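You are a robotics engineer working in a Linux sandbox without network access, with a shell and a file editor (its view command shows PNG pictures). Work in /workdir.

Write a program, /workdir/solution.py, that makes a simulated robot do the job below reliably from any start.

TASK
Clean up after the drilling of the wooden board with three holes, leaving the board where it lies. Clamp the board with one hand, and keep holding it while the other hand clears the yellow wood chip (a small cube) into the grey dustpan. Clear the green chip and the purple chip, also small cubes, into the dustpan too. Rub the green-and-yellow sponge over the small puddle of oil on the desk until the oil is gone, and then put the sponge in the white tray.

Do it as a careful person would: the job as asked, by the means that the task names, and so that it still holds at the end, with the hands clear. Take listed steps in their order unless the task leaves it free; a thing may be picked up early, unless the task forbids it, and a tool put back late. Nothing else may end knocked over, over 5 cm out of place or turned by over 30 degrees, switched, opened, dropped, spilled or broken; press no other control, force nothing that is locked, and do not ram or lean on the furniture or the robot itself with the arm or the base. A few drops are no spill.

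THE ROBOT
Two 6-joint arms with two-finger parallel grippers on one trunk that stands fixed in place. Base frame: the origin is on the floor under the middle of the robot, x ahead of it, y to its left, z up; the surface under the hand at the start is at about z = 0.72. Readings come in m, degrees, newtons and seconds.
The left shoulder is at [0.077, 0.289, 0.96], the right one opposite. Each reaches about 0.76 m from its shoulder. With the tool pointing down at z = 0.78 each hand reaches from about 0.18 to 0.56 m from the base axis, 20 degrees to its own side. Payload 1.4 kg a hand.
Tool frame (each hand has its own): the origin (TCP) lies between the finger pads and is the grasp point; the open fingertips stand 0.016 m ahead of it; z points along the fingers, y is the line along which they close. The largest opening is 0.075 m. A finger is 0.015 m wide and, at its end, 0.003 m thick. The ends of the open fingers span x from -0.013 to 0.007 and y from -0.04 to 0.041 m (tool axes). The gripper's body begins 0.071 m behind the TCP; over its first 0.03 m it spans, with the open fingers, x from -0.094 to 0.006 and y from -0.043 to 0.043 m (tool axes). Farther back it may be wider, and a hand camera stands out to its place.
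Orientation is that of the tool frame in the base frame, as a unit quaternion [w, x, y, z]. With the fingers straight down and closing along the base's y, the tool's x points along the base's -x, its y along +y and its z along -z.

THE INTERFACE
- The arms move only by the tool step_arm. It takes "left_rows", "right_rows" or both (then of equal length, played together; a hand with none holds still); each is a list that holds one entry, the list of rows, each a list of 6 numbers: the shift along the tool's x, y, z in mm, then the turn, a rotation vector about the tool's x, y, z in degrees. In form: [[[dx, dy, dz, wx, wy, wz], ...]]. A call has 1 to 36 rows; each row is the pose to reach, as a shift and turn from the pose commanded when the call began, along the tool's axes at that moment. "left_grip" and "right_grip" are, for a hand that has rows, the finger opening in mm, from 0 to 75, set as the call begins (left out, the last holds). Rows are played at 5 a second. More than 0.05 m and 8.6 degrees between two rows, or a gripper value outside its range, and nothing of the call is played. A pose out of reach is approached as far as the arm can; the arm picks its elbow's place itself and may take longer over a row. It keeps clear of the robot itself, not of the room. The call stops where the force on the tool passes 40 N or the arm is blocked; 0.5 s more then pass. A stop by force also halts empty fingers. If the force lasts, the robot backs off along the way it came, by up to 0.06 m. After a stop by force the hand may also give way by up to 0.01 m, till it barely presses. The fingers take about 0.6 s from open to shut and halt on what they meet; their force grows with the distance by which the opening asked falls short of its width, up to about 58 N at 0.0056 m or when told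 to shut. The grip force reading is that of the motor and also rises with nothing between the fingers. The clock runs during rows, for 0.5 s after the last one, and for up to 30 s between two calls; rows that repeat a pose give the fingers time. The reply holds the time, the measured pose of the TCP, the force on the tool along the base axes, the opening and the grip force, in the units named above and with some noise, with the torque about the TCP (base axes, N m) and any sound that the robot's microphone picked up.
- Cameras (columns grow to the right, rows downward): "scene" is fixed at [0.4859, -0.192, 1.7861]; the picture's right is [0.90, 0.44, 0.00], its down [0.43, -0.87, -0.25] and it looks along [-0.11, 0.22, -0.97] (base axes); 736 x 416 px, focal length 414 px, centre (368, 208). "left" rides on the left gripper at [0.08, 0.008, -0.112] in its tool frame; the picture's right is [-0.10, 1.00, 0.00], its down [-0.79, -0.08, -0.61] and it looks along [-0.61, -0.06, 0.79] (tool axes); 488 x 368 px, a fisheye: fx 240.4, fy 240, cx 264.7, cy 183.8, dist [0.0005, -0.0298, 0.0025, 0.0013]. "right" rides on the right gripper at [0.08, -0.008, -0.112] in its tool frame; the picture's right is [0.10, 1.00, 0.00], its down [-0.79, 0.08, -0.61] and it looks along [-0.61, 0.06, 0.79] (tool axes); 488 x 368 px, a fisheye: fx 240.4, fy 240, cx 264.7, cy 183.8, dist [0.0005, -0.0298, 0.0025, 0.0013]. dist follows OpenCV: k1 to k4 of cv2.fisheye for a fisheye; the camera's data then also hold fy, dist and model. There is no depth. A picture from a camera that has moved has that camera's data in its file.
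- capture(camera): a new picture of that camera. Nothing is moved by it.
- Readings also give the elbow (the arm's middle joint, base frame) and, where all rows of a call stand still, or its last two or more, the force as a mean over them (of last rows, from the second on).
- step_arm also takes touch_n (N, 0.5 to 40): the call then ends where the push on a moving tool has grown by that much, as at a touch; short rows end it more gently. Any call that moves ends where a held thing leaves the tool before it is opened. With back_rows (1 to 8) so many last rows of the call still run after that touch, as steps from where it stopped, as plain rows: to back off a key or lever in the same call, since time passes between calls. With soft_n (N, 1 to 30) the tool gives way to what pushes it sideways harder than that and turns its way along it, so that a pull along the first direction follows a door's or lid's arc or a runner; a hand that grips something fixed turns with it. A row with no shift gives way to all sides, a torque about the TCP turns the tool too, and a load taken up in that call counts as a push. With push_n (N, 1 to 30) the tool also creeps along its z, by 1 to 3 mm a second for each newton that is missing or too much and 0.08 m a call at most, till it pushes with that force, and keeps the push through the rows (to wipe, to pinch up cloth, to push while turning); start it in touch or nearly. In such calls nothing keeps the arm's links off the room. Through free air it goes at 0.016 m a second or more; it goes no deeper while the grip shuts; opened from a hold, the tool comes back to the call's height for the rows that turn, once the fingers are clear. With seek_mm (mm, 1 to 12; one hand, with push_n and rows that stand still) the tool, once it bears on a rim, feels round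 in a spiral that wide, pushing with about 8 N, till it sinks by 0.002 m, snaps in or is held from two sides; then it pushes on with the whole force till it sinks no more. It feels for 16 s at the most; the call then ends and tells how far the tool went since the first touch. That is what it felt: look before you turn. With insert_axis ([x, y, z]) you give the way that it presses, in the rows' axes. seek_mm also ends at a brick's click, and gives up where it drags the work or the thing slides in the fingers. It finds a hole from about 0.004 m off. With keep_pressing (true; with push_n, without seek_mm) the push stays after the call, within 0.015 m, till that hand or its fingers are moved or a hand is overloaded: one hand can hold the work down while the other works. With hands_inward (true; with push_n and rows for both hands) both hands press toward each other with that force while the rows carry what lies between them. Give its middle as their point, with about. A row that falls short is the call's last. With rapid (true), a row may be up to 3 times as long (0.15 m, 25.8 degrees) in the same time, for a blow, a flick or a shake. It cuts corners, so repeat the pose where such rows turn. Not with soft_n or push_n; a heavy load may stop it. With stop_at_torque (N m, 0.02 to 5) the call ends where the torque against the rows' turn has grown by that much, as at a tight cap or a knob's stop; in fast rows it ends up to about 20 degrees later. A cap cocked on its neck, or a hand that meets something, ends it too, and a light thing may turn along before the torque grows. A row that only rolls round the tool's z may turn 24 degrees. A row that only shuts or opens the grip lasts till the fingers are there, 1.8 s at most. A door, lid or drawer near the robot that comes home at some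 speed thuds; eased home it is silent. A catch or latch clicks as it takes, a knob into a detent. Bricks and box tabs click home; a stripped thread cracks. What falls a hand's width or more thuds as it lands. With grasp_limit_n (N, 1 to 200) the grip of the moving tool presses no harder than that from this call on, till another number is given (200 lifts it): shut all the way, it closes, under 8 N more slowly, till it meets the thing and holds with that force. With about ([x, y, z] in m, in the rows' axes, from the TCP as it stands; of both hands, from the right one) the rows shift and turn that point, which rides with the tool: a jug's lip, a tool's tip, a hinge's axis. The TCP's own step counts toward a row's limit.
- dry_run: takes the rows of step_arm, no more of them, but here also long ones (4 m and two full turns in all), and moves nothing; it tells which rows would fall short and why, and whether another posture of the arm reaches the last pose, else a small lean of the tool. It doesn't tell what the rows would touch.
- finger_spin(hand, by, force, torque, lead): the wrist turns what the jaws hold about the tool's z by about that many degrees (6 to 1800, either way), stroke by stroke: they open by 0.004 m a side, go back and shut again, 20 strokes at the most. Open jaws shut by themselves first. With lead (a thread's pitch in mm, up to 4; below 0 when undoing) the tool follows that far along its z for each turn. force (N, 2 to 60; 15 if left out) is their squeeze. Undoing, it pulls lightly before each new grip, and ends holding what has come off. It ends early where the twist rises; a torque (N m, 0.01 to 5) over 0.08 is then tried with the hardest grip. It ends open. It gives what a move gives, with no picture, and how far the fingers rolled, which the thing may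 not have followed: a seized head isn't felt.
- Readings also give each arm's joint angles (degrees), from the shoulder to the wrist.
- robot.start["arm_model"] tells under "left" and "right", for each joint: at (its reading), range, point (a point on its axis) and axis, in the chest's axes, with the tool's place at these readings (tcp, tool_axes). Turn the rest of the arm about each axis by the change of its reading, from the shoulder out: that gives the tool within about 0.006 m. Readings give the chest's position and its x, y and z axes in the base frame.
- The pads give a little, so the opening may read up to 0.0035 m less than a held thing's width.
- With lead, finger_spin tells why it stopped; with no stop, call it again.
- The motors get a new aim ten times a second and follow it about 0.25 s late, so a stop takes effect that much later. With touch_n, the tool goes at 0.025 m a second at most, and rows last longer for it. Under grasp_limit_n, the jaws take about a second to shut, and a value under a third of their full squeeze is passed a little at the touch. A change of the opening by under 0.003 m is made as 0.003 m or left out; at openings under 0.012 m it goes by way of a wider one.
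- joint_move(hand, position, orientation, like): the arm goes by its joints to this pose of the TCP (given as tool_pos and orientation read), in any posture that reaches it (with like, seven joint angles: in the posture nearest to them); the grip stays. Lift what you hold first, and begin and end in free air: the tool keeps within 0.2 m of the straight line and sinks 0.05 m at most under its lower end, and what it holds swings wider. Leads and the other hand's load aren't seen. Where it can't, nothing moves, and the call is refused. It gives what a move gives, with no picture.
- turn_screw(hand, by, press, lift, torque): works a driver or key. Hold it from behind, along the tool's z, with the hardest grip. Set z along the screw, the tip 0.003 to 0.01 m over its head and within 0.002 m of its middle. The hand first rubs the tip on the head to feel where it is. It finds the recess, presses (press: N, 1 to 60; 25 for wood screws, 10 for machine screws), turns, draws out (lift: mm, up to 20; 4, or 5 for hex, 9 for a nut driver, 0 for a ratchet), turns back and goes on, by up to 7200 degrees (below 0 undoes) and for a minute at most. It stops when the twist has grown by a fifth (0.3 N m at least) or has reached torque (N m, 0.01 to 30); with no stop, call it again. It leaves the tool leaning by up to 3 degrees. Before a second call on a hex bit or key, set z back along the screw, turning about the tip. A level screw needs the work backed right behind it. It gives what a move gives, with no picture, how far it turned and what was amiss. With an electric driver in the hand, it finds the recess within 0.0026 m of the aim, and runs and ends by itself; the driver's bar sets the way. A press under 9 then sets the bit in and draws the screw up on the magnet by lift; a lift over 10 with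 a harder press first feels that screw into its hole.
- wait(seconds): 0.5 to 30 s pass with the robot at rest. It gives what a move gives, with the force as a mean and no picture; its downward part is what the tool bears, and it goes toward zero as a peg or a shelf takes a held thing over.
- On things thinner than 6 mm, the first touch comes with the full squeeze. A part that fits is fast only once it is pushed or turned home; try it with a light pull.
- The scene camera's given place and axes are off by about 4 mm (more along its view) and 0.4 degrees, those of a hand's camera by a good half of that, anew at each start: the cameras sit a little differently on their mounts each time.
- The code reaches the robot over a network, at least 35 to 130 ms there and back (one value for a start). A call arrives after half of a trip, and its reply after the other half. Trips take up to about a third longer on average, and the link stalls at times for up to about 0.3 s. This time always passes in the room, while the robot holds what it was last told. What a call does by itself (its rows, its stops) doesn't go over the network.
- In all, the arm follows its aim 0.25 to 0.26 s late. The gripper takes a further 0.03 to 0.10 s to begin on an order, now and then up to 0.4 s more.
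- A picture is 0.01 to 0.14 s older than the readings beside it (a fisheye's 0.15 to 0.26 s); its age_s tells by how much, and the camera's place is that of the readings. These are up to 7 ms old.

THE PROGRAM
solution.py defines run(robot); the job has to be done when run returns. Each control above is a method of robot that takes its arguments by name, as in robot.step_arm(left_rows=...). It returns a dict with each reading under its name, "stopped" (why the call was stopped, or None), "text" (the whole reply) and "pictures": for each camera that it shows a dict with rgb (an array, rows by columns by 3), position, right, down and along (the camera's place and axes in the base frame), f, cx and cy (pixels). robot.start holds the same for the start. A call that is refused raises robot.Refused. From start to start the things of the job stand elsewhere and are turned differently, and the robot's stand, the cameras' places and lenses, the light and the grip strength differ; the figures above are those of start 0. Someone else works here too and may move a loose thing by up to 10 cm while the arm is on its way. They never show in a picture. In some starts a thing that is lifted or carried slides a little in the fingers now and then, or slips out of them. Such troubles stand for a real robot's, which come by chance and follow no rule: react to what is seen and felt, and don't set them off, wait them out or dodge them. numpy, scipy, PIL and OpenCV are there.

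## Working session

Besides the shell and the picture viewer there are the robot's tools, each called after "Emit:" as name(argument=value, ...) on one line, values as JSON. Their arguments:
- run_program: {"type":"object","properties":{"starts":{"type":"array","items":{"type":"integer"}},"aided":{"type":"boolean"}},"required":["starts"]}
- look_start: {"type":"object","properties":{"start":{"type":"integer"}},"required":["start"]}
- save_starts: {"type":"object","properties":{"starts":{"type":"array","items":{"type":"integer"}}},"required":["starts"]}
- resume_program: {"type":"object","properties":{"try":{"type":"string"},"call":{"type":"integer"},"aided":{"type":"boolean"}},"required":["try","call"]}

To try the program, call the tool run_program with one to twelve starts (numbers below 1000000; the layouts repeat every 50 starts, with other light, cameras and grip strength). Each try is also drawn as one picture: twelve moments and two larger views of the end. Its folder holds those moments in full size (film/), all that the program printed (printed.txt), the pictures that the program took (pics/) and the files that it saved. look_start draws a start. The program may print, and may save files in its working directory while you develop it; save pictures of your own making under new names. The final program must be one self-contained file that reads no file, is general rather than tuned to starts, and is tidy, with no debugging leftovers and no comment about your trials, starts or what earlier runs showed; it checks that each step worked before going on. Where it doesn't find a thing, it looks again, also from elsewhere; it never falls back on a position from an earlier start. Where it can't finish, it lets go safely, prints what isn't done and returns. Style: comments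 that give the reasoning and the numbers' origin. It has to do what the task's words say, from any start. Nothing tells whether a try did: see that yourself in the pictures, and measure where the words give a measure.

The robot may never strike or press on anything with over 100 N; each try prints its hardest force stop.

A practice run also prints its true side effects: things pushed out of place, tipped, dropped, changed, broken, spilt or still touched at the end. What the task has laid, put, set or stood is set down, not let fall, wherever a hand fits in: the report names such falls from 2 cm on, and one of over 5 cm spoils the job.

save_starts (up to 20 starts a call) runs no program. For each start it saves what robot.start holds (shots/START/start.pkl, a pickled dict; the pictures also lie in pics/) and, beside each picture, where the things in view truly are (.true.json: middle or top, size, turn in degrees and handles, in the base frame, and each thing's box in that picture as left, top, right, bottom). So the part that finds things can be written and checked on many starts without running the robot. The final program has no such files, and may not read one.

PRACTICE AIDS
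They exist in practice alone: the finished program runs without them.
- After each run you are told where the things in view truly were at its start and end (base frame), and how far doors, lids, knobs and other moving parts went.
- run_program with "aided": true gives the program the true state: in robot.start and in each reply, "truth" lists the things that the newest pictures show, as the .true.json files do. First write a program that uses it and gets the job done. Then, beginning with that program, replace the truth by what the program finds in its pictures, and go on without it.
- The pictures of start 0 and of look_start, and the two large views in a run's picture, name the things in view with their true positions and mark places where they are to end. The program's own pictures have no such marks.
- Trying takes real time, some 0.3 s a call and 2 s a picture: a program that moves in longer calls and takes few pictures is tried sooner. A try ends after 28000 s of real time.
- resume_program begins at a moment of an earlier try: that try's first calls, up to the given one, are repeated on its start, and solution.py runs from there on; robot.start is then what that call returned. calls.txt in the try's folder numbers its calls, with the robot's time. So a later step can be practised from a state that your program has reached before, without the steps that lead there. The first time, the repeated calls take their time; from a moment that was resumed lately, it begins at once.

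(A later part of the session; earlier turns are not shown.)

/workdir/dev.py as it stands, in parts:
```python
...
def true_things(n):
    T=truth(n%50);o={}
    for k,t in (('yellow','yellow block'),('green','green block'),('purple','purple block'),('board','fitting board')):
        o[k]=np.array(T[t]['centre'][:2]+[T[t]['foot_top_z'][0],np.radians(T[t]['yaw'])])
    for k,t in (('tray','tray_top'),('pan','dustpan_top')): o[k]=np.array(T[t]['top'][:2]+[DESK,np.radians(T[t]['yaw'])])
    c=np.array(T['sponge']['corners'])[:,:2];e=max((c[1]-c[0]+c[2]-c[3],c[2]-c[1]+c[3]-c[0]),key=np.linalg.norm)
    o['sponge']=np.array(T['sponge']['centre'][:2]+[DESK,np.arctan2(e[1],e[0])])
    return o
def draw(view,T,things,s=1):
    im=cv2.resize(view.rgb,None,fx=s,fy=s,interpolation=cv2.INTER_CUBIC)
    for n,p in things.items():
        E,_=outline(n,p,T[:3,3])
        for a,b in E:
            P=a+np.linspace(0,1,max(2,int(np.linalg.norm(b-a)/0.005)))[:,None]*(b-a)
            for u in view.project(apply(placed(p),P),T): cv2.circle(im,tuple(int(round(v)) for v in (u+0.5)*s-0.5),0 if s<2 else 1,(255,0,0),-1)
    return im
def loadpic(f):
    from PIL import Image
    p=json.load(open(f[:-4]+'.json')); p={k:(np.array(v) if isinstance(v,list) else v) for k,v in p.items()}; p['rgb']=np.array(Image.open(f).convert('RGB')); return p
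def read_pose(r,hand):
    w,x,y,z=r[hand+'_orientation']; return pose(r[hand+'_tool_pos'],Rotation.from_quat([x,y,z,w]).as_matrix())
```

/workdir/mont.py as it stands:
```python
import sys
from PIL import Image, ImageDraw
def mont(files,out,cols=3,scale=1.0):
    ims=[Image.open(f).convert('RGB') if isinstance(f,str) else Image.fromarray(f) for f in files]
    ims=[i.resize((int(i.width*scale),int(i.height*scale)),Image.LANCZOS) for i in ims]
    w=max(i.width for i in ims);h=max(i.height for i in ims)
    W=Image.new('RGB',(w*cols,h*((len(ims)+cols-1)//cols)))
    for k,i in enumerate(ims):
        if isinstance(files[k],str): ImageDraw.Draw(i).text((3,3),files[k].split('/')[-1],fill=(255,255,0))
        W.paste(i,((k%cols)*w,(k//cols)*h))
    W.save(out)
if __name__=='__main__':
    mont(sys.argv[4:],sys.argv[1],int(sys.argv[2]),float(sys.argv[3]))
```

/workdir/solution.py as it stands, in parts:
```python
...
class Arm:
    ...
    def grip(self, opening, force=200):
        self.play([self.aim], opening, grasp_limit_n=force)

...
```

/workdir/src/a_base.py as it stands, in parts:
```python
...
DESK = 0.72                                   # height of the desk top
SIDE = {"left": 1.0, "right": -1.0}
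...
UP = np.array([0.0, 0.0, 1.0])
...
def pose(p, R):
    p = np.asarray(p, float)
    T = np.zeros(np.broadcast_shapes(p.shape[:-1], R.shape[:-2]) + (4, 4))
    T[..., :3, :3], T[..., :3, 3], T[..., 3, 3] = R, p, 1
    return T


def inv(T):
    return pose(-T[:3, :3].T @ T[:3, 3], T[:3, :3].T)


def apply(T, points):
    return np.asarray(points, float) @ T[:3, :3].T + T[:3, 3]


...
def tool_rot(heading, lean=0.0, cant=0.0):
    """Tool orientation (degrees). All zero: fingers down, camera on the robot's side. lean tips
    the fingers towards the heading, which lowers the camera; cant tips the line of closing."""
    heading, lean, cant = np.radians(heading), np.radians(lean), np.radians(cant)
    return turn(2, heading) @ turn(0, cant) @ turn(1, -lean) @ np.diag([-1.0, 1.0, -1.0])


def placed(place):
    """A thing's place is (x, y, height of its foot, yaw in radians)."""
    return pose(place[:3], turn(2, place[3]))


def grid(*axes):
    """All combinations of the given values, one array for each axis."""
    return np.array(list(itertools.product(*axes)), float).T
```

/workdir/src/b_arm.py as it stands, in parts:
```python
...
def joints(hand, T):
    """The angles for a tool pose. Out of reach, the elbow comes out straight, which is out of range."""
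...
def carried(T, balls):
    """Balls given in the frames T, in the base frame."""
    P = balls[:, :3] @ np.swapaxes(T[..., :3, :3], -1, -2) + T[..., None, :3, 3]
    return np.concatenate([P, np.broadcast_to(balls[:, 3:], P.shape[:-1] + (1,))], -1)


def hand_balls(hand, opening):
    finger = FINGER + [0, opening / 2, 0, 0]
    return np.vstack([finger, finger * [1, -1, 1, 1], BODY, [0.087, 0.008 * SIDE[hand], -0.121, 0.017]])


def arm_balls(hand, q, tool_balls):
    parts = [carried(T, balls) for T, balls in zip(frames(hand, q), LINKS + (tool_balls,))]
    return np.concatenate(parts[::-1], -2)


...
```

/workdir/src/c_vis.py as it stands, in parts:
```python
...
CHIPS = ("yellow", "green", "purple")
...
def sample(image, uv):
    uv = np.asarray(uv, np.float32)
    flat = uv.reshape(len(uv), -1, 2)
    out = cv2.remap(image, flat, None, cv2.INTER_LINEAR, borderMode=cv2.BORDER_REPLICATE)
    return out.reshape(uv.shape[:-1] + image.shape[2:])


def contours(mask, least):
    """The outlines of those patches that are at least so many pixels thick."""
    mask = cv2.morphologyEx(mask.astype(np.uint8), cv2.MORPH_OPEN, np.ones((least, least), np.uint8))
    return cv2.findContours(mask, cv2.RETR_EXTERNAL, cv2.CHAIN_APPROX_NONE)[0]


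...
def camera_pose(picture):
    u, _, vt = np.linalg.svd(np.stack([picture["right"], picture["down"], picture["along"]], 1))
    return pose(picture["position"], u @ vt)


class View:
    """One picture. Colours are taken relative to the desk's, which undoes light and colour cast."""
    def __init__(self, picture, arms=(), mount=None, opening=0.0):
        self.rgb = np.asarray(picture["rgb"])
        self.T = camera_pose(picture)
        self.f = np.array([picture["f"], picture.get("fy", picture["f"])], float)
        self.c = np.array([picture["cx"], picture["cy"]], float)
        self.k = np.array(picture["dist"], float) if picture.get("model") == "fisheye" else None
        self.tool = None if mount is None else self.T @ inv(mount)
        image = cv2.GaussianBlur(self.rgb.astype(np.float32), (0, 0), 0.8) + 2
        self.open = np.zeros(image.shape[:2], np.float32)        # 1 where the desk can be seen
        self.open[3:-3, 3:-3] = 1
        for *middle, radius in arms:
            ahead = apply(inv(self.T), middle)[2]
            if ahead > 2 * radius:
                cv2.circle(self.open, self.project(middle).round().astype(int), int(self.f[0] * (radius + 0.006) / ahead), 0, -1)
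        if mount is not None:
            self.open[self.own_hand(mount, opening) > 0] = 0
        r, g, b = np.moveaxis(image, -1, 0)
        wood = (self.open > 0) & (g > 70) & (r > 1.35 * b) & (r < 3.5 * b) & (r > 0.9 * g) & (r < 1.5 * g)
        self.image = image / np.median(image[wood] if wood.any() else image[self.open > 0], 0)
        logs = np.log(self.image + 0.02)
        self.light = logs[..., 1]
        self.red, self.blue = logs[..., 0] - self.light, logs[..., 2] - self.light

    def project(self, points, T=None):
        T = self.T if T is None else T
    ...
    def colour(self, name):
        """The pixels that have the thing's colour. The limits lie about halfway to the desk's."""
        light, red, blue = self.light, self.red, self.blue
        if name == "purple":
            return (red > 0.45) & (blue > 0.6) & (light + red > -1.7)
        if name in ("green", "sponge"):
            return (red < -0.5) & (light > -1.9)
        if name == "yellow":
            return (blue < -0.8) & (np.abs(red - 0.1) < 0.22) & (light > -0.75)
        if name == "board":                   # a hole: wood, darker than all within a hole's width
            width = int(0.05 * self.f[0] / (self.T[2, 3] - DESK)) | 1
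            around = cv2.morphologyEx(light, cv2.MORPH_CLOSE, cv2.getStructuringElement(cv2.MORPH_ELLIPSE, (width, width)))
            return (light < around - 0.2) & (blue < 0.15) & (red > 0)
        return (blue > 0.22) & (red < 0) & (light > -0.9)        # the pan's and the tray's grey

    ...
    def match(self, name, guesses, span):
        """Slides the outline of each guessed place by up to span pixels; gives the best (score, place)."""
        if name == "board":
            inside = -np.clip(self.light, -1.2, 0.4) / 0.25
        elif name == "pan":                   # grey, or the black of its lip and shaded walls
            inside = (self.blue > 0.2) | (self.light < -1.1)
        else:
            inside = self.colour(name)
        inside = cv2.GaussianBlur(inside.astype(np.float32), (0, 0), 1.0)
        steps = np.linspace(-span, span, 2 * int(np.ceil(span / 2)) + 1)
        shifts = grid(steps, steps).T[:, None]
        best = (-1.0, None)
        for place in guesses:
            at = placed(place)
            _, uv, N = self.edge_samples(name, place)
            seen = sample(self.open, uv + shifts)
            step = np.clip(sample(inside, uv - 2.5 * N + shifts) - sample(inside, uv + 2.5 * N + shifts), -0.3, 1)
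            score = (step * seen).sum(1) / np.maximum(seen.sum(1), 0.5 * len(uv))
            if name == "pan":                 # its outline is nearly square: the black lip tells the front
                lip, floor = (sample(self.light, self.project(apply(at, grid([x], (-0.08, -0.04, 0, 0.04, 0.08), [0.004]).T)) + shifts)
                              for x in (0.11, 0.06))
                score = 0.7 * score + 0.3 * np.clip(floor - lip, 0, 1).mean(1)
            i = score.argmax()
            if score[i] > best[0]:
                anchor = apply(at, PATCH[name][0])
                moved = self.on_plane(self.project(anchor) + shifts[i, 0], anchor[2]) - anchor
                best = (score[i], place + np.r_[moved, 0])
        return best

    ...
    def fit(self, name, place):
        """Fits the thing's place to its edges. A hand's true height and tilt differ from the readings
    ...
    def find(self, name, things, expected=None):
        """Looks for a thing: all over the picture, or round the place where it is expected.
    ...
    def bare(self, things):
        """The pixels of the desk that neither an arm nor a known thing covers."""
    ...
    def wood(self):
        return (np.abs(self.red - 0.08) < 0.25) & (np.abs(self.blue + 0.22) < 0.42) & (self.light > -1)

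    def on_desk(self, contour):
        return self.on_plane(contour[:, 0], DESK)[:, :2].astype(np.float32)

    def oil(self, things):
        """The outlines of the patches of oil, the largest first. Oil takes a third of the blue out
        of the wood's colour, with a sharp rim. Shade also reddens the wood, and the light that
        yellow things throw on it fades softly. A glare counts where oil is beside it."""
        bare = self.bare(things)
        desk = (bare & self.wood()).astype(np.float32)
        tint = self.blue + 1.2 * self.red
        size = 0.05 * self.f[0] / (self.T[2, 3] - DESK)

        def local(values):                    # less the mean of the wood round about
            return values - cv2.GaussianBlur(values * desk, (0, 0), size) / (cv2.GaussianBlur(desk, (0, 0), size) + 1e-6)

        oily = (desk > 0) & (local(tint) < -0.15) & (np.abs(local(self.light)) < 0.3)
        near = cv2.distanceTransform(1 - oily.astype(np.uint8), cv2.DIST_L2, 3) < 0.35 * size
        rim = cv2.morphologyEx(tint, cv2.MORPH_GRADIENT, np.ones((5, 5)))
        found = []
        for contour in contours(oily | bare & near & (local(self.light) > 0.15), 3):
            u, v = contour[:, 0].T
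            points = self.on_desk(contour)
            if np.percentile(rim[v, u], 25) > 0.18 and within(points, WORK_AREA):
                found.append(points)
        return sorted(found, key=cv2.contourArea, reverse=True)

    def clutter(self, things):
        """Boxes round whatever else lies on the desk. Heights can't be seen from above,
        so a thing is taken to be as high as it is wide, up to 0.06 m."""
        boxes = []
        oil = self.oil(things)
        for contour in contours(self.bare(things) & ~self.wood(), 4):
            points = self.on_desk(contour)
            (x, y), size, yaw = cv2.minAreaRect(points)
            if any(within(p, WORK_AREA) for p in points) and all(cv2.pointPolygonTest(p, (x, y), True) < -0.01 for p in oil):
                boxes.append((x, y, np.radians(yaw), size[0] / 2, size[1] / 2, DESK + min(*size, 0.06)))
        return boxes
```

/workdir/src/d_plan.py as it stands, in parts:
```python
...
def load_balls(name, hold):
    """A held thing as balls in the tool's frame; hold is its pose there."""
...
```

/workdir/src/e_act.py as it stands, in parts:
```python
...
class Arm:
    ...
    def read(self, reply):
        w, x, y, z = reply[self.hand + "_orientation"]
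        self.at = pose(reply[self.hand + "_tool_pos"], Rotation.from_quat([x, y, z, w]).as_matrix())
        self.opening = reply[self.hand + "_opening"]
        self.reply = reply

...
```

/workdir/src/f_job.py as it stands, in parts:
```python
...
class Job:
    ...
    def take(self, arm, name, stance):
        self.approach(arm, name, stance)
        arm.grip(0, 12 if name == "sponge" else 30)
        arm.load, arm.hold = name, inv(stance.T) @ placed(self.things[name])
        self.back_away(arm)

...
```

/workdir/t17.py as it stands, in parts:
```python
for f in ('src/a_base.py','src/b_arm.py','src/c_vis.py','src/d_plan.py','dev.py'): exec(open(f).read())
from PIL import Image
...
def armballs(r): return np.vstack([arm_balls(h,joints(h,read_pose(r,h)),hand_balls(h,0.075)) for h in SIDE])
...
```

```bash
cd /workdir && ls runs/009_start5/pics; cat > t19.py <<'EOF'
for f in ('src/a_base.py','src/b_arm.py','src/c_vis.py','src/d_plan.py','dev.py'): exec(open(f).read())
import sys
PARK = {hand: pose([0.27, 0.47 * s, 0.98], tool_rot(20 * s)) for hand, s in SIDE.items()}
def parked(): return np.vstack([arm_balls(h,joints(h,PARK[h]),hand_balls(h,0.075)) for h in SIDE])
def survey(f):
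    v=View(loadpic(f),parked());th={}
    for k in ('board','pan','tray','sponge')+CHIPS:
        r=v.find(k,th)
        if r: th[k]=r[0]
    return v,th
def overlay(v,th):
    im=v.rgb.copy();im[~v.bare(th)]//=2
    for p in v.oil(th): cv2.polylines(im,[v.project(np.c_[p,0*p[:,0]+DESK]).round().astype(np.int32)],True,(255,0,0))
    for x,y,a,hx,hy,top in v.clutter(th):
        P=apply(placed([x,y,DESK,a]),np.array([[1,1,0],[1,-1,0],[-1,-1,0],[-1,1,0]])*[hx,hy,0]);cv2.polylines(im,[v.project(P).round().astype(np.int32)],True,(0,0,255))
    return im
if __name__=='__main__':
    from PIL import Image
    v,th=survey(sys.argv[1]);print(np.array(v.clutter(th)))
    Image.fromarray(overlay(v,th)).save('v/a.png')
EOF
python3 t19.py runs/009_start5/pics/*scene.png; python3 mont.py v/b.png 2 1 v/a.png runs/009_start5/pics/*right.png
```

```text
000_left.json
000_left.png
000_right.json
000_right.png
000_scene.json
000_scene.png
004_scene.json
004_scene.png
007_right.json
007_right.png
011_right.json
011_right.png
020_right.json
020_right.png
[[ 0.751 -0.044  1.548  0.012  0.03   0.744]
 [ 0.299 -0.165  0.539  0.018  0.028  0.757]
 [ 0.76   0.465  0.71   0.009  0.006  0.732]
 [ 0.768  0.492  0.567  0.003  0.004  0.727]
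 [ 0.282  0.133  0.02   0.031  0.072  0.78 ]
 [ 0.617  0.612  1.41   0.117  0.16   0.78 ]]
```

View /workdir/v/b.png

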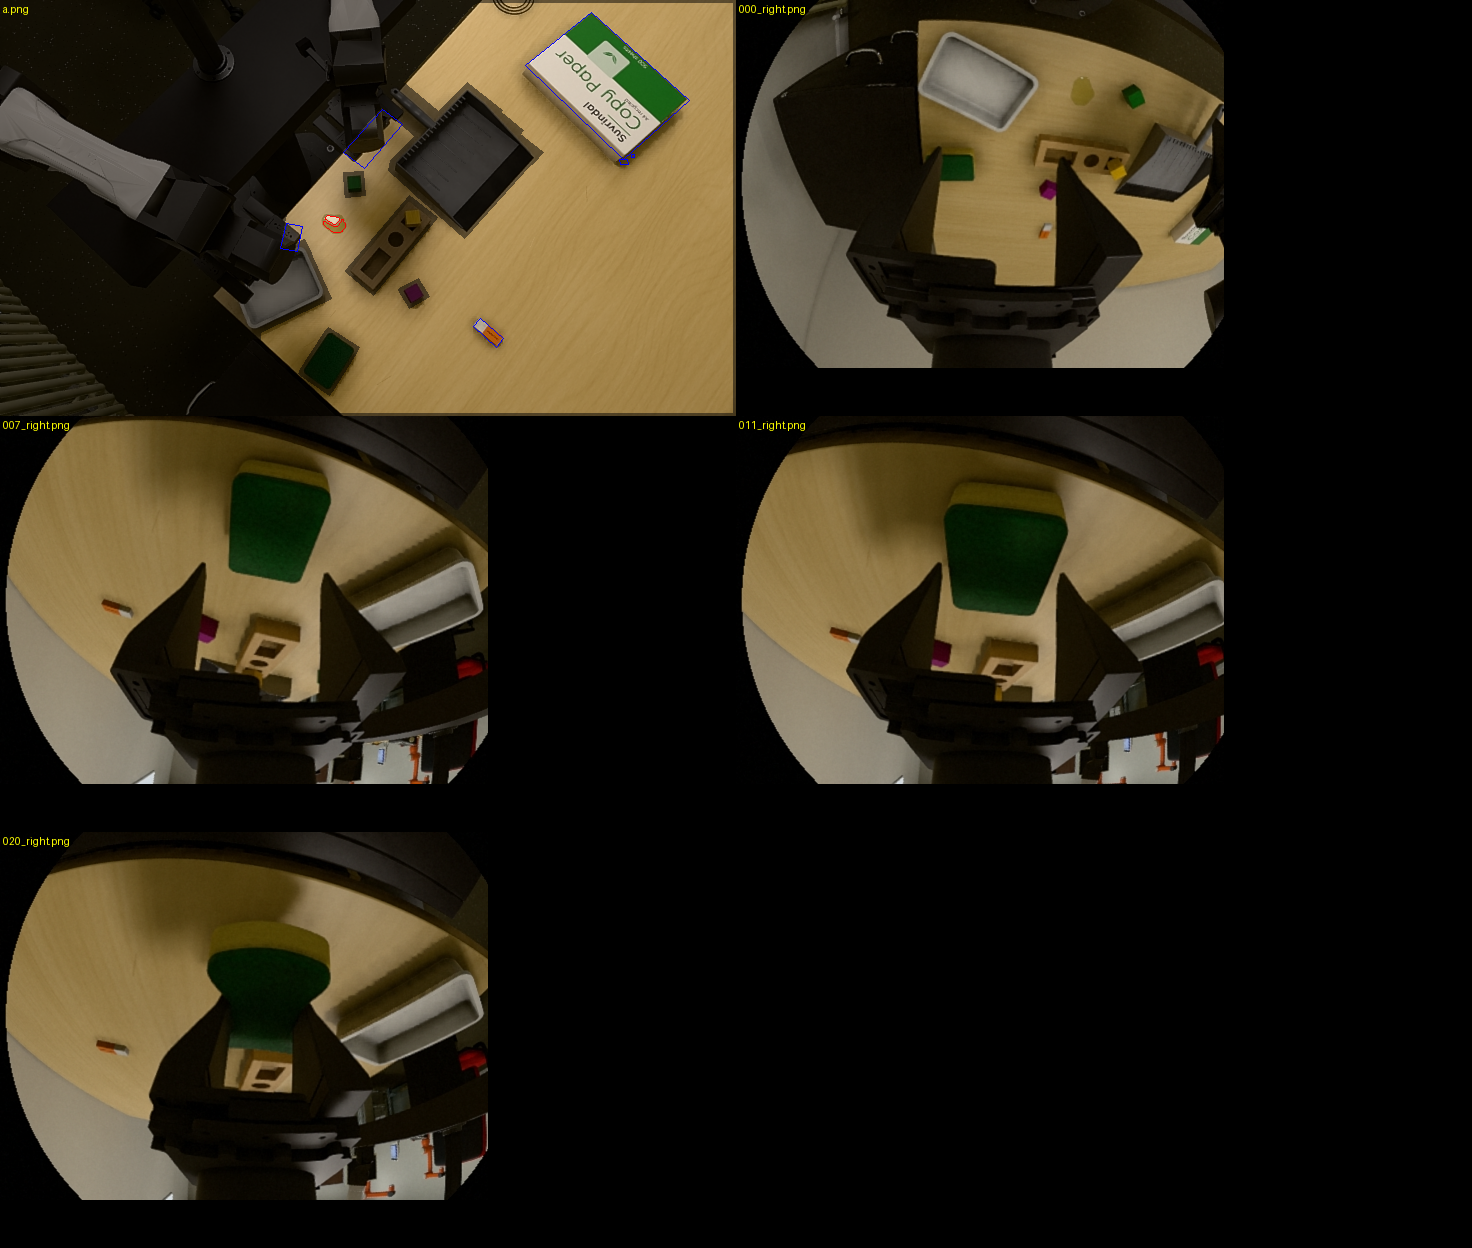

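```bash
cd /workdir && python3 t19.py runs/009_start5/pics/004_scene.png; cat > t20.py <<'EOF'
exec(open('t19.py').read().split("if __name__")[0])
for f,uv in (('007',(275,110)),('011',(270,140))):
    v=View(loadpic(f'runs/009_start5/pics/{f}_right.png'));u,w=uv
    for a in (v.light,v.red,v.blue): print(np.percentile(a[w-35:w+35,u-35:u+35],[5,50,95]),end=' ')
    print()
EOF
python3 t20.py
```

```text
[[ 0.751 -0.044  1.548  0.012  0.03   0.744]
 [ 0.343 -0.076  0.71   0.016  0.009  0.738]
 [ 0.76   0.469  0.71   0.009  0.006  0.732]
 [ 0.768  0.492  0.567  0.003  0.004  0.727]
 [ 0.307  0.014  1.567  0.076  0.049  0.78 ]
 [ 0.618  0.614  1.4    0.116  0.159  0.78 ]]
[-1.417 -1.285 -0.908] [-1.741 -1.481 -1.164] [-1.526 -1.289 -0.798] 
[-1.592 -1.446 -1.113] [-1.578 -1.327 -1.128] [-1.454 -1.258 -1.031] 
```

```bash
cd /workdir && cat > t20.py <<'EOF'
exec(open('t19.py').read().split("if __name__")[0])
v,th=survey('runs/009_start5/pics/004_scene.png')
for y in np.arange(-0.06,0.1,0.02):
    uv=v.project([[0.29,y,DESK],[0.375,y,DESK]]);print(round(y,2),*[sample(a,uv[None])[0] for a in (v.light,v.red,v.blue)])
uv=v.project([[0.751,y,DESK+.012] for y in (-0.065,-0.055,-0.03,-0.02)]);print(*[sample(a,uv[None])[0] for a in (v.light,v.red,v.blue)])
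from PIL import Image
Image.fromarray(overlay(v,th)).crop((200,100,600,400)).resize((800,600)).save('v/a.png')
EOF
python3 t20.py
```

```text
-0.06 [0.175 0.184] [-0.034 -0.032] [0.192 0.17 ]
-0.04 [0.191 0.183] [-0.036 -0.034] [0.201 0.177]
-0.02 [0.196 0.169] [-0.04  -0.032] [0.207 0.183]
0.0 [0.181 0.163] [-0.039 -0.036] [0.217 0.183]
0.02 [0.19  0.162] [-0.041 -0.033] [0.216 0.18 ]
0.04 [0.214 0.173] [-0.04  -0.033] [0.205 0.173]
0.06 [0.233 0.187] [-0.04  -0.033] [0.205 0.172]
0.08 [0.234 0.135] [-0.036 -0.031] [0.201 0.176]
[-0.264 -0.523 -0.131 -0.014] [0.026 0.408 0.065 0.005] [-0.134 -1.068 -0.097 -0.022]
```

View /workdir/v/a.png

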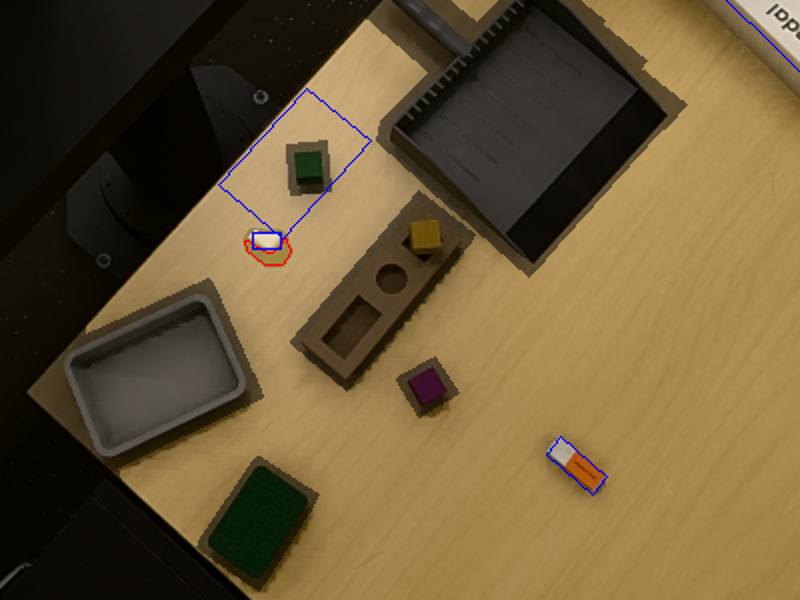

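```bash
cd /workdir && cat > t21.py <<'EOF'
exec(open('t17.py').read().split("if __name__")[0])
R=[]
for n,r,pic in items:
    v=View(pic,armballs(r));th=true_things(n)
    x,y=grid(np.arange(0.33,0.7,0.01),np.arange(-0.25,0.35,0.01));uv=v.project(np.c_[x,y,0*x+DESK])[None]
    ok=sample(cv2.erode(v.bare(th).astype(np.float32),np.ones((9,9))),uv)[0]>0.99
    b=sample(cv2.medianBlur(v.blue,5),uv)[0][ok];l=sample(v.light,uv)[0][ok];row=[np.percentile(b,97),l[b>=np.percentile(b,97)].mean()]
    for nm in ('pan','tray'):
        uv=v.project(apply(placed(th[nm]),grid(np.linspace(-.05,.05,5),np.linspace(-.03,.03,5),[0.005]).T))[None];ok=sample(v.open,uv)[0]>0.99
        row+=[np.median(sample(a,uv)[0][ok]) if ok.any() else np.nan for a in (v.blue,v.light)]
    R.append(row)
print(np.nanpercentile(R,[0,10,50,90,100],axis=0))
EOF
python3 t21.py
```

```text
[[ 0.022  0.02   0.39  -0.449  0.328 -0.387]
 [ 0.056  0.055  0.413 -0.345  0.345 -0.14 ]
 [ 0.116  0.141  0.445 -0.256  0.391 -0.011]
 [ 0.177  0.252  0.467 -0.101  0.428  0.091]
 [ 0.212  0.309  0.479 -0.06   0.436  0.151]]
```

```bash
cd /workdir && python3 - <<'EOF'
s=open('src/c_vis.py').read()
s=s.replace('''        self.red, self.blue = logs[..., 0] - self.light, logs[..., 2] - self.light
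''','''        self.red, self.blue = logs[..., 0] - self.light, logs[..., 2] - self.light
        self.pale = self.blue > 0.2 + 0.35 * np.clip(self.light, 0, 0.35)     # more so than the desk's sheen
''')
s=s.replace("return (blue > 0.22) & (red < 0) & (light > -0.9)        # the pan's","return self.pale & (red < 0) & (light > -0.9)            # the pan's")
s=s.replace("inside = (self.blue > 0.2) | (self.light < -1.1)","inside = self.pale | (self.light < -1.1)")
s=s.replace("(np.abs(self.blue + 0.22) < 0.42) & (self.light > -1)","(self.blue > -0.65) & ~self.pale & (self.light > -1)")
s=s.replace('''        for contour in contours(oily | bare & near & (local(self.light) > 0.15), 3):
            u, v = contour[:, 0].T
            points = self.on_desk(contour)
''','''        glare = bare & near & (local(self.light) > 0.05) & (local(tint) > 0.1)
        for contour in contours(cv2.morphologyEx((oily | glare).astype(np.uint8), cv2.MORPH_CLOSE, np.ones((4, 4))), 3):
            u, v = contour[:, 0].T
            points = self.on_desk(contour)
''')
s=s.replace('''        inside = cv2.GaussianBlur(inside.astype(np.float32), (0, 0), 1.0)
''','''        blur = 1.0 if self.tool is None else 1.8                 # a hand's unknown tilt distorts the outline
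        inside = cv2.GaussianBlur(inside.astype(np.float32), (0, 0), blur)
''')
s=s.replace("sample(inside, uv - 2.5 * N + shifts) - sample(inside, uv + 2.5 * N + shifts)","sample(inside, uv - 2.5 * blur * N + shifts) - sample(inside, uv + 2.5 * blur * N + shifts)")
s=s.replace("all(cv2.pointPolygonTest(p, (x, y), True) < -0.01 for p in oil)","all(cv2.pointPolygonTest(p, (x, y), True) < -0.015 for p in oil)")
open('src/c_vis.py','w').write(s)
s=open('src/f_job.py').read()
s=s.replace('arm.grip(0, 12 if name == "sponge" else 30)','arm.grip(0.044 if name == "sponge" else 0, 30)')
open('src/f_job.py','w').write(s)
EOF
python3 t19.py runs/009_start5/pics/004_scene.png; python3 t17.py; cat src/*.py exp5.py > solution.py
```

```text
[[ 0.751 -0.044  1.548  0.012  0.03   0.744]
 [ 0.759  0.466  0.71   0.006  0.005  0.73 ]
 [ 0.768  0.492  0.567  0.003  0.004  0.727]
 [ 0.618  0.614  1.4    0.116  0.159  0.78 ]]
1 [1467]  4
2 [1643]  6
6 [1335]  2
9 [1851]  6
15 [1901]  4
23 [1543]  2
```

Emit:
run_program(starts=[5])

```text
start 5: the program crashed; ended at 109 s after 66 calls; force stops 0; side effects: sponge is still touched; picture: runs/010_start5/film.png
truly, at the start (base frame, m): fitting board middle [0.48, -0.04, 0.733], turned 180.0 degrees; yellow block middle [0.48, 0.03, 0.761], turned -135.0 degrees; dustpan top [0.462, 0.221, 0.725], turned -3.0 degrees; green block middle [0.328, 0.015, 0.735], turned 45.0 degrees; purple block middle [0.581, -0.089, 0.735], turned 159.0 degrees; sponge middle [0.534, -0.305, 0.736]; tray top [0.354, -0.264, 0.724], turned -115.0 degrees; sorting tray middle [0.354, -0.264, 0.736], turned -115.0 degrees; dustpan middle [0.424, 0.223, 0.752], turned -3.0 degrees
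truly, at the end (base frame, m): fitting board middle [0.48, -0.04, 0.733], turned 180.0 degrees; yellow block middle [0.48, 0.03, 0.761], turned -135.0 degrees; dustpan top [0.462, 0.221, 0.725], turned -3.0 degrees; green block middle [0.328, 0.015, 0.735], turned 45.0 degrees; purple block middle [0.581, -0.089, 0.735], turned 159.0 degrees; sponge middle [0.357, -0.264, 0.801]; tray top [0.354, -0.264, 0.724], turned -115.0 degrees; sorting tray middle [0.354, -0.264, 0.736], turned -115.0 degrees; USB cable middle [0.311, 0.66, 0.722]; dustpan middle [0.424, 0.223, 0.752], turned -3.0 degrees; ream of paper middle [0.62, 0.57, 0.746], turned 170.0 degrees
truly, parts that move: top black filing cabinet drawer slides from 0 (shut) to 415 (open) mm: 0 at the start, 0 to 0 on the way, 0 at the end; pedestal top drawer slides from 0 (shut) to 400 (open) mm: 0 at the start, 0 to 0 on the way, 0 at the end
t [ 0.347 -0.078  0.753] e [ -3.1  -1.  -13. ] 2.4 F [2. 2. 1.] o 44.2 g 5.7  
  92.2 r n8 at [ 0.348 -0.077  0.735] e [ -1.5   0.3 -31.1] 2.0 F [-0. -1.  6.] o 44.5 g 6.9 {'push_n': 6, 'insert_axis': [0.3791336698440174, 0.015720132357100354, 0.925208375356233]} 
clock: 92.2
left_tool_pos: [0.2689, 0.47, 0.9791]
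left_orientation: [0.001, -0.174, 0.985, 0.002]
left_wrist_force: [1.2, 0.2, -0.4]
left_mean force: [0.6, 0.3, -0.18]
left_torque: [-0.03, -0.02, -0.01]
left_opening: 0.075
left_finger_force: 0.0
left_joint angles: [-36.4, 8.4, 0.0, 95.8, 75.7, 90.1, [  2.13368819   2.20989733 -10.17086578]
  97.6 r n24 at [ 0.351 -0.077  0.729] e [ 2.7  0.5 -5.9] 2.1 F [-7. -5. 12.] o 44.5 g 7.6 {'push_n': 6, 'insert_axis': [0.3791336698440174, 0.015720132357100354, 0.925208375356233]} 
clock: 97.6
left_tool_pos: [0.2689, 0.4699, 0.9791]
left_orientation: [0.001, -0.174, 0.985, 0.002]
left_wrist_force: [-0.1, -0.4, 0.0]
left_torque: [-0.02, 0.0, 0.0]
left_opening: 0.075
left_finger_force: 0.1
left_joint angles: [-36.4, 8.4, 0.0, 95.8, 75.7, 90.1, -16.4]
left_elbow: [0.1071, 0.335,  [  4.83368819   2.70989733 -16.07086578]
  99.8 r n7 at [ 0.337 -0.086  0.772] e [ -8.9  -6.2 -22.9] 3.0 F [-1.  1. -2.] o 44.2 g 6.3  
  102.4 r n10 at [ 0.354 -0.177  0.819] e [ -0.4  -3.5 -19.1] 2.8 F [ 2.  2. -1.] o 44.2 g 5.8  
survey {'board': [0.479, -0.037, 0.72, 180.637], 'pan': [0.458, 0.222, 0.72, 357.287], 'tray': [0.356, -0.262, 0.72, 66.046], 'sponge': [0.536, -0.301, 0.72, 97.676], 'yellow': [0.478, 0.033, 0.746, 46.028], 'green': [0.326, 0.016, 0.72, 45.768], 'purple': [0.581, -0.086, 0.72, 70.871]} {'sponge'}
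oil []
  105.7 r n10 at [ 0.343 -0.081  0.798] e [ -3.4  -5.3 -16.1] 2.7 F [-4. -3.  0.] o 44.2 g 5.3  
put 1.4290626251020802
  108.9 r n13 at [ 0.35  -0.274  0.805] e [ -2.5  -5.3 -19.7] 3.0 F [ 6. -1. -2.] o 44.2 g 5.9  
Traceback (most recent call last):
  File "solution.py", line 1031, in run
    self.put(arm, "tray", tray_spots(self.things["tray"]))
    ~~~~~~~~^^^^^^^^^^^^^^^^^^^^^^^^^^^^^^^^^^^^^^^^^^^^^^
  File "solution.py", line 944, in put
    T = self.sight(arm, where, stance.T)
  File "solution.py", line 898, in sight
    raise Setback(f"the {arm.hand} hand doesn't see the {name}")
<run_path>.Setback: the right hand doesn't see the tray
```

```bash
cd /workdir && grep -v '^left_\|^clock' runs/010_start5/printed.txt | sed -n 16,75p | grep -v ^survey | cut -c1-125; python3 mont.py v/b.png 4 0.75 $(ls runs/010_start5/pics/*right.png | tail -n +4)
```

```text
  23.2 r n1 at [ 0.535 -0.317  0.744] e [ 1.6 -0.2  4.6] 0.4 F [-3. -0.  2.] o 44.2 g 6.5 {'grasp_limit_n': 30, 'right_grip':
  25.2 r n7 at [ 0.53  -0.316  0.782] e [ -4.8   0.2 -10.6] 1.6 F [ 0. -0. -2.] o 44.2 g 5.7  
  30.0 r n20 at [ 0.347 -0.078  0.8  ] e [1.3 1.6 5.1] 1.0 F [ 1. -0.  3.] o 44.2 g 6.3  
  31.7 r n5 at [ 0.346 -0.079  0.752] e [1.  1.7 4.1] 0.7 F [1. 0. 2.] o 44.2 g 6.5  
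  33.9 r n8 at [ 0.348 -0.078  0.737] e [  3.7   3.5 -11.4] 1.1 F [-0. -0.  5.] o 44.5 g 6.5 {'push_n': 3, 'insert_axis': [0.
  35.8 r n6 at [ 0.34  -0.085  0.781] e [ -6.3  -5.8 -14.4] 1.8 F [-0. -0. -2.] o 44.2 g 6.1  
  38.4 r n10 at [ 0.35  -0.175  0.82 ] e [-2.6 -1.  -9.3] 1.5 F [ 3.  2. -1.] o 44.2 g 6.0  
oil [218, 62, 49]
  41.8 r n10 at [ 0.344 -0.082  0.796] e [-4.2 -3.4 -8.7] 0.7 F [-2. -3. -0.] o 44.2 g 5.9  
  43.4 r n5 at [ 0.348 -0.077  0.758] e [-2.7 -1.4 -4.6] 0.6 F [-0. -1.  2.] o 44.2 g 5.6  
  44.4 r n2 at [ 0.345 -0.08   0.752] e [-3.4 -1.6 -5.9] 0.6 F [ 0. -1.  2.] o 44.2 g 5.7  
  46.6 r n8 at [ 0.348 -0.078  0.737] e [ -0.7  -0.1 -21.4] 0.2 F [-0.  0.  5.] o 44.5 g 6.6 {'push_n': 3, 'insert_axis': [0.
  48.8 r n8 at [ 0.348 -0.077  0.731] e [ 0.3  0.8 -5.3] 1.0 F [-6. -3.  9.] o 44.5 g 7.2 {'push_n': 3, 'insert_axis': [0.349
  50.9 r n7 at [ 0.341 -0.085  0.778] e [ -5.2  -6.  -17.7] 2.5 F [ 3.  2. -3.] o 44.2 g 6.5  
  53.5 r n10 at [ 0.352 -0.176  0.819] e [  0.3  -3.  -14. ] 2.1 F [ 3.  2. -0.] o 44.2 g 6.1  
oil [311]
  56.8 r n10 at [ 0.343 -0.081  0.798] e [ -3.1  -5.  -11. ] 1.4 F [-2. -3.  0.] o 44.2 g 5.7  
  58.4 r n5 at [ 0.346 -0.079  0.754] e [ -2.9  -4.3 -10. ] 1.5 F [-1. -1.  3.] o 44.2 g 6.2  
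  60.6 r n8 at [ 0.349 -0.077  0.735] e [  0.1  -2.4 -29. ] 0.8 F [-2. -2.  6.] o 44.5 g 7.1 {'push_n': 6, 'insert_axis': [0.
  62.8 r n8 at [ 0.352 -0.076  0.73 ] e [ 2.5  0.4 -5.8] 1.8 F [-7. -4. 12.] o 44.5 g 7.3 {'push_n': 6, 'insert_axis': [0.364
  64.9 r n7 at [ 0.338 -0.086  0.774] e [ -7.8  -6.4 -21.8] 2.9 F [ 1.  1. -3.] o 44.2 g 6.1  
  67.5 r n10 at [ 0.352 -0.177  0.82 ] e [ -1.3  -3.8 -16.7] 2.3 F [ 1.  1. -1.] o 44.2 g 5.7  
oil [346]
  70.8 r n10 at [ 0.343 -0.081  0.798] e [ -4.4  -5.2 -14.3] 2.3 F [-4. -3.  1.] o 44.2 g 6.3  
  72.4 r n5 at [ 0.347 -0.077  0.756] e [ -3.6  -2.9 -12.2] 2.4 F [ 0. -1.  2.] o 44.2 g 6.3  
  73.4 r n2 at [ 0.345 -0.079  0.753] e [ -4.5  -2.3 -12.4] 2.4 F [ 0. -1.  2.] o 44.2 g 5.9  
  75.6 r n8 at [ 0.346 -0.078  0.735] e [ -3.3  -1.8 -30.3] 2.1 F [ 0. -1.  4.] o 44.5 g 7.1 {'push_n': 6, 'insert_axis': [0.
  79.4 r n16 at [ 0.349 -0.078  0.729] e [ 2.8  0.2 -5.9] 2.1 F [-7. -4. 12.] o 44.5 g 7.5 {'push_n': 6, 'insert_axis': [0.37
  81.5 r n7 at [ 0.34  -0.085  0.773] e [ -6.5  -5.2 -22. ] 3.0 F [-0.  0. -3.] o 44.2 g 6.4  
  84.2 r n10 at [ 0.352 -0.177  0.819] e [ -0.5  -2.7 -18.2] 2.4 F [ 3.  3. -1.] o 44.2 g 6.0  
oil [352]
  87.4 r n10 at [ 0.342 -0.08   0.798] e [ -5.   -3.1 -15.5] 2.5 F [-2. -2. -0.] o 44.2 g 5.7  
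  89.0 r n5 at [ 0.347 -0.078  0.756] e [ -3.7  -1.9 -12.9] 2.5 F [-1. -2.  3.] o 44.2 g 6.4  
  90.0 r n2 at [ 0.347 -0.078  0.753] e [ -3.1  -1.  -13. ] 2.4 F [2. 2. 1.] o 44.2 g 5.7  
  92.2 r n8 at [ 0.348 -0.077  0.735] e [ -1.5   0.3 -31.1] 2.0 F [-0. -1.  6.] o 44.5 g 6.9 {'push_n': 6, 'insert_axis': [0.
  97.6 r n24 at [ 0.351 -0.077  0.729] e [ 2.7  0.5 -5.9] 2.1 F [-7. -5. 12.] o 44.5 g 7.6 {'push_n': 6, 'insert_axis': [0.37
  99.8 r n7 at [ 0.337 -0.086  0.772] e [ -8.9  -6.2 -22.9] 3.0 F [-1.  1. -2.] o 44.2 g 6.3  
  102.4 r n10 at [ 0.354 -0.177  0.819] e [ -0.4  -3.5 -19.1] 2.8 F [ 2.  2. -1.] o 44.2 g 5.8  
oil []
  105.7 r n10 at [ 0.343 -0.081  0.798] e [ -3.4  -5.3 -16.1] 2.7 F [-4. -3.  0.] o 44.2 g 5.3  
put 1.4290626251020802
  108.9 r n13 at [ 0.35  -0.274  0.805] e [ -2.5  -5.3 -19.7] 3.0 F [ 6. -1. -2.] o 44.2 g 5.9  
Traceback (most recent call last):
  File "solution.py", line 1031, in run
    self.put(arm, "tray", tray_spots(self.things["tray"]))
    ~~~~~~~~^^^^^^^^^^^^^^^^^^^^^^^^^^^^^^^^^^^^^^^^^^^^^^
  File "solution.py", line 944, in put
    T = self.sight(arm, where, stance.T)
  File "solution.py", line 898, in sight
    raise Setback(f"the {arm.hand} hand doesn't see the {name}")
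<run_path>.Setback: the right hand doesn't see the tray
```

View /workdir/v/b.png

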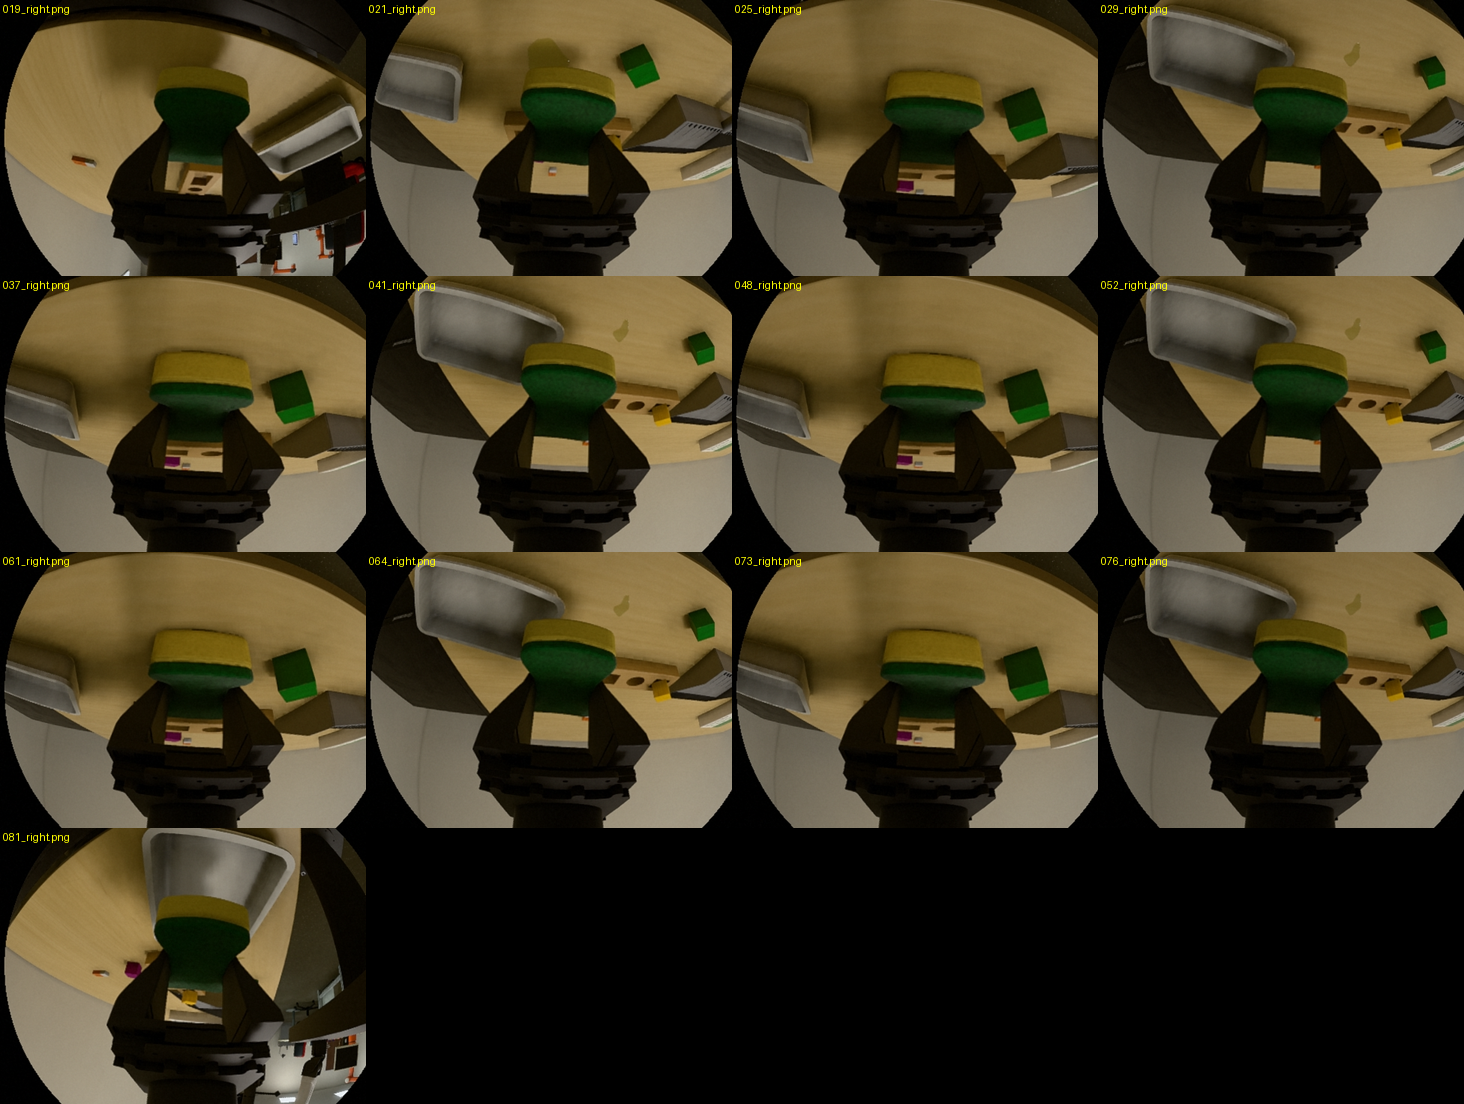

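```bash
cd /workdir && cat > t22.py <<'EOF'
exec(open('t19.py').read().split("if __name__")[0])
from PIL import Image
d=sys.argv[1];cx,cy=float(sys.argv[2]),float(sys.argv[3]);tiles=[]
for f in sys.argv[4:]:
    v=View(loadpic(glob.glob(f'{d}/pics/{f}*.png')[0]))
    X,Y=np.meshgrid(np.arange(cx+.06,cx-.06,-0.0005)[:240],np.arange(cy+.06,cy-.06,-0.0005)[:240],indexing='ij')
    im=sample(v.rgb,v.project(np.stack([X,Y,0*X+DESK],-1))).copy();im[120,::4]=255;im[::4,120]=255
    cv2.putText(im,f,(3,14),0,0.5,(255,0,0));tiles.append(im)
while len(tiles)%6: tiles.append(0*tiles[0])
Image.fromarray(np.vstack([np.hstack(tiles[i:i+6]) for i in range(0,len(tiles),6)])).save('v/a.png')
EOF
ls runs/010_start5/pics/*scene.png | xargs -n1 basename | tr '\n' ' '; python3 t22.py runs/010_start5 0.35 -0.079 004 030 042 053 065 077 021 029 041 052 064 076
```

```text
000_scene.png 004_scene.png 030_scene.png 042_scene.png 053_scene.png 065_scene.png 077_scene.png 
```

View /workdir/v/a.png

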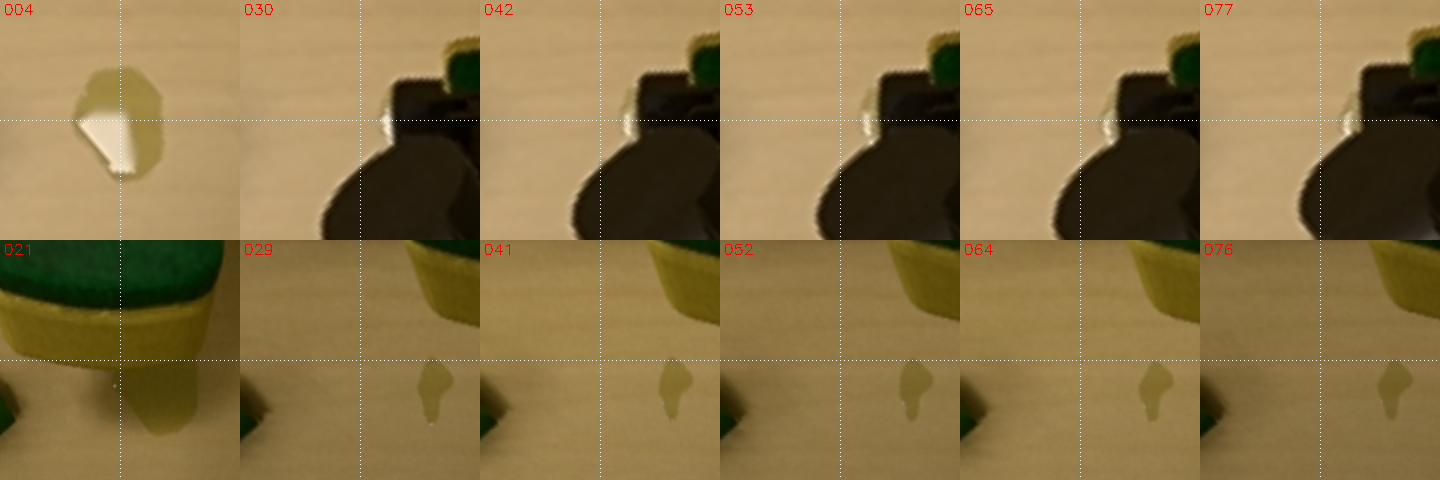

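```bash
cd /workdir
cat > t23.py <<'EOF'
exec(open('t19.py').read().split("if __name__")[0])
from PIL import Image
def mount_of(d,hand):
    n=int(d.split('start')[-1]);s=pickle.load(open(f'shots/{n}/start.pkl','rb'));return inv(read_pose(s,hand))@camera_pose(s['pictures'][hand])
if __name__=='__main__':
  d='runs/010_start5';_,th=survey(d+'/pics/004_scene.png');m=mount_of(d,'right');tiles=[]
  for f in ('081','076','021'):
    pic=loadpic(f'{d}/pics/{f}_right.png');tool=camera_pose(pic)@inv(m)
    R=tool_rot(0,20);hold=inv(pose(0.017*UP-R@[-0.003,0,0.01],R))
    v=View(pic,carried(tool,load_balls('sponge',hold)),m,0.044)
    b=v.match('tray',[th['tray']+[0,0,0,a] for a in np.radians([-8,-4,0,4,8])],36);r=v.fit('tray',b[1]);print(b[0],b[1]-th['tray'],r[0],r[1]-th['tray'])
    im=draw(v,r[2],{'tray':r[1]});im[v.open==0]//=2;im[v.colour('tray')]|=np.uint8([0,0,128]);tiles.append(im)
  Image.fromarray(np.hstack(tiles)).save('v/a.png')
EOF
python3 t23.py
```

```text
0.7947275 [-0.012 -0.007  0.    -0.14 ] 0.5432098765432098 [-0.018 -0.005  0.    -0.055]
0.6472308 [-0.009 -0.007  0.     0.   ] 0.5003663612500069 [-0.011 -0.014  0.     0.046]
0.5415289 [-0.016 -0.019  0.     0.14 ] 0.4516866879324078 [-0.024 -0.01   0.     0.093]
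```

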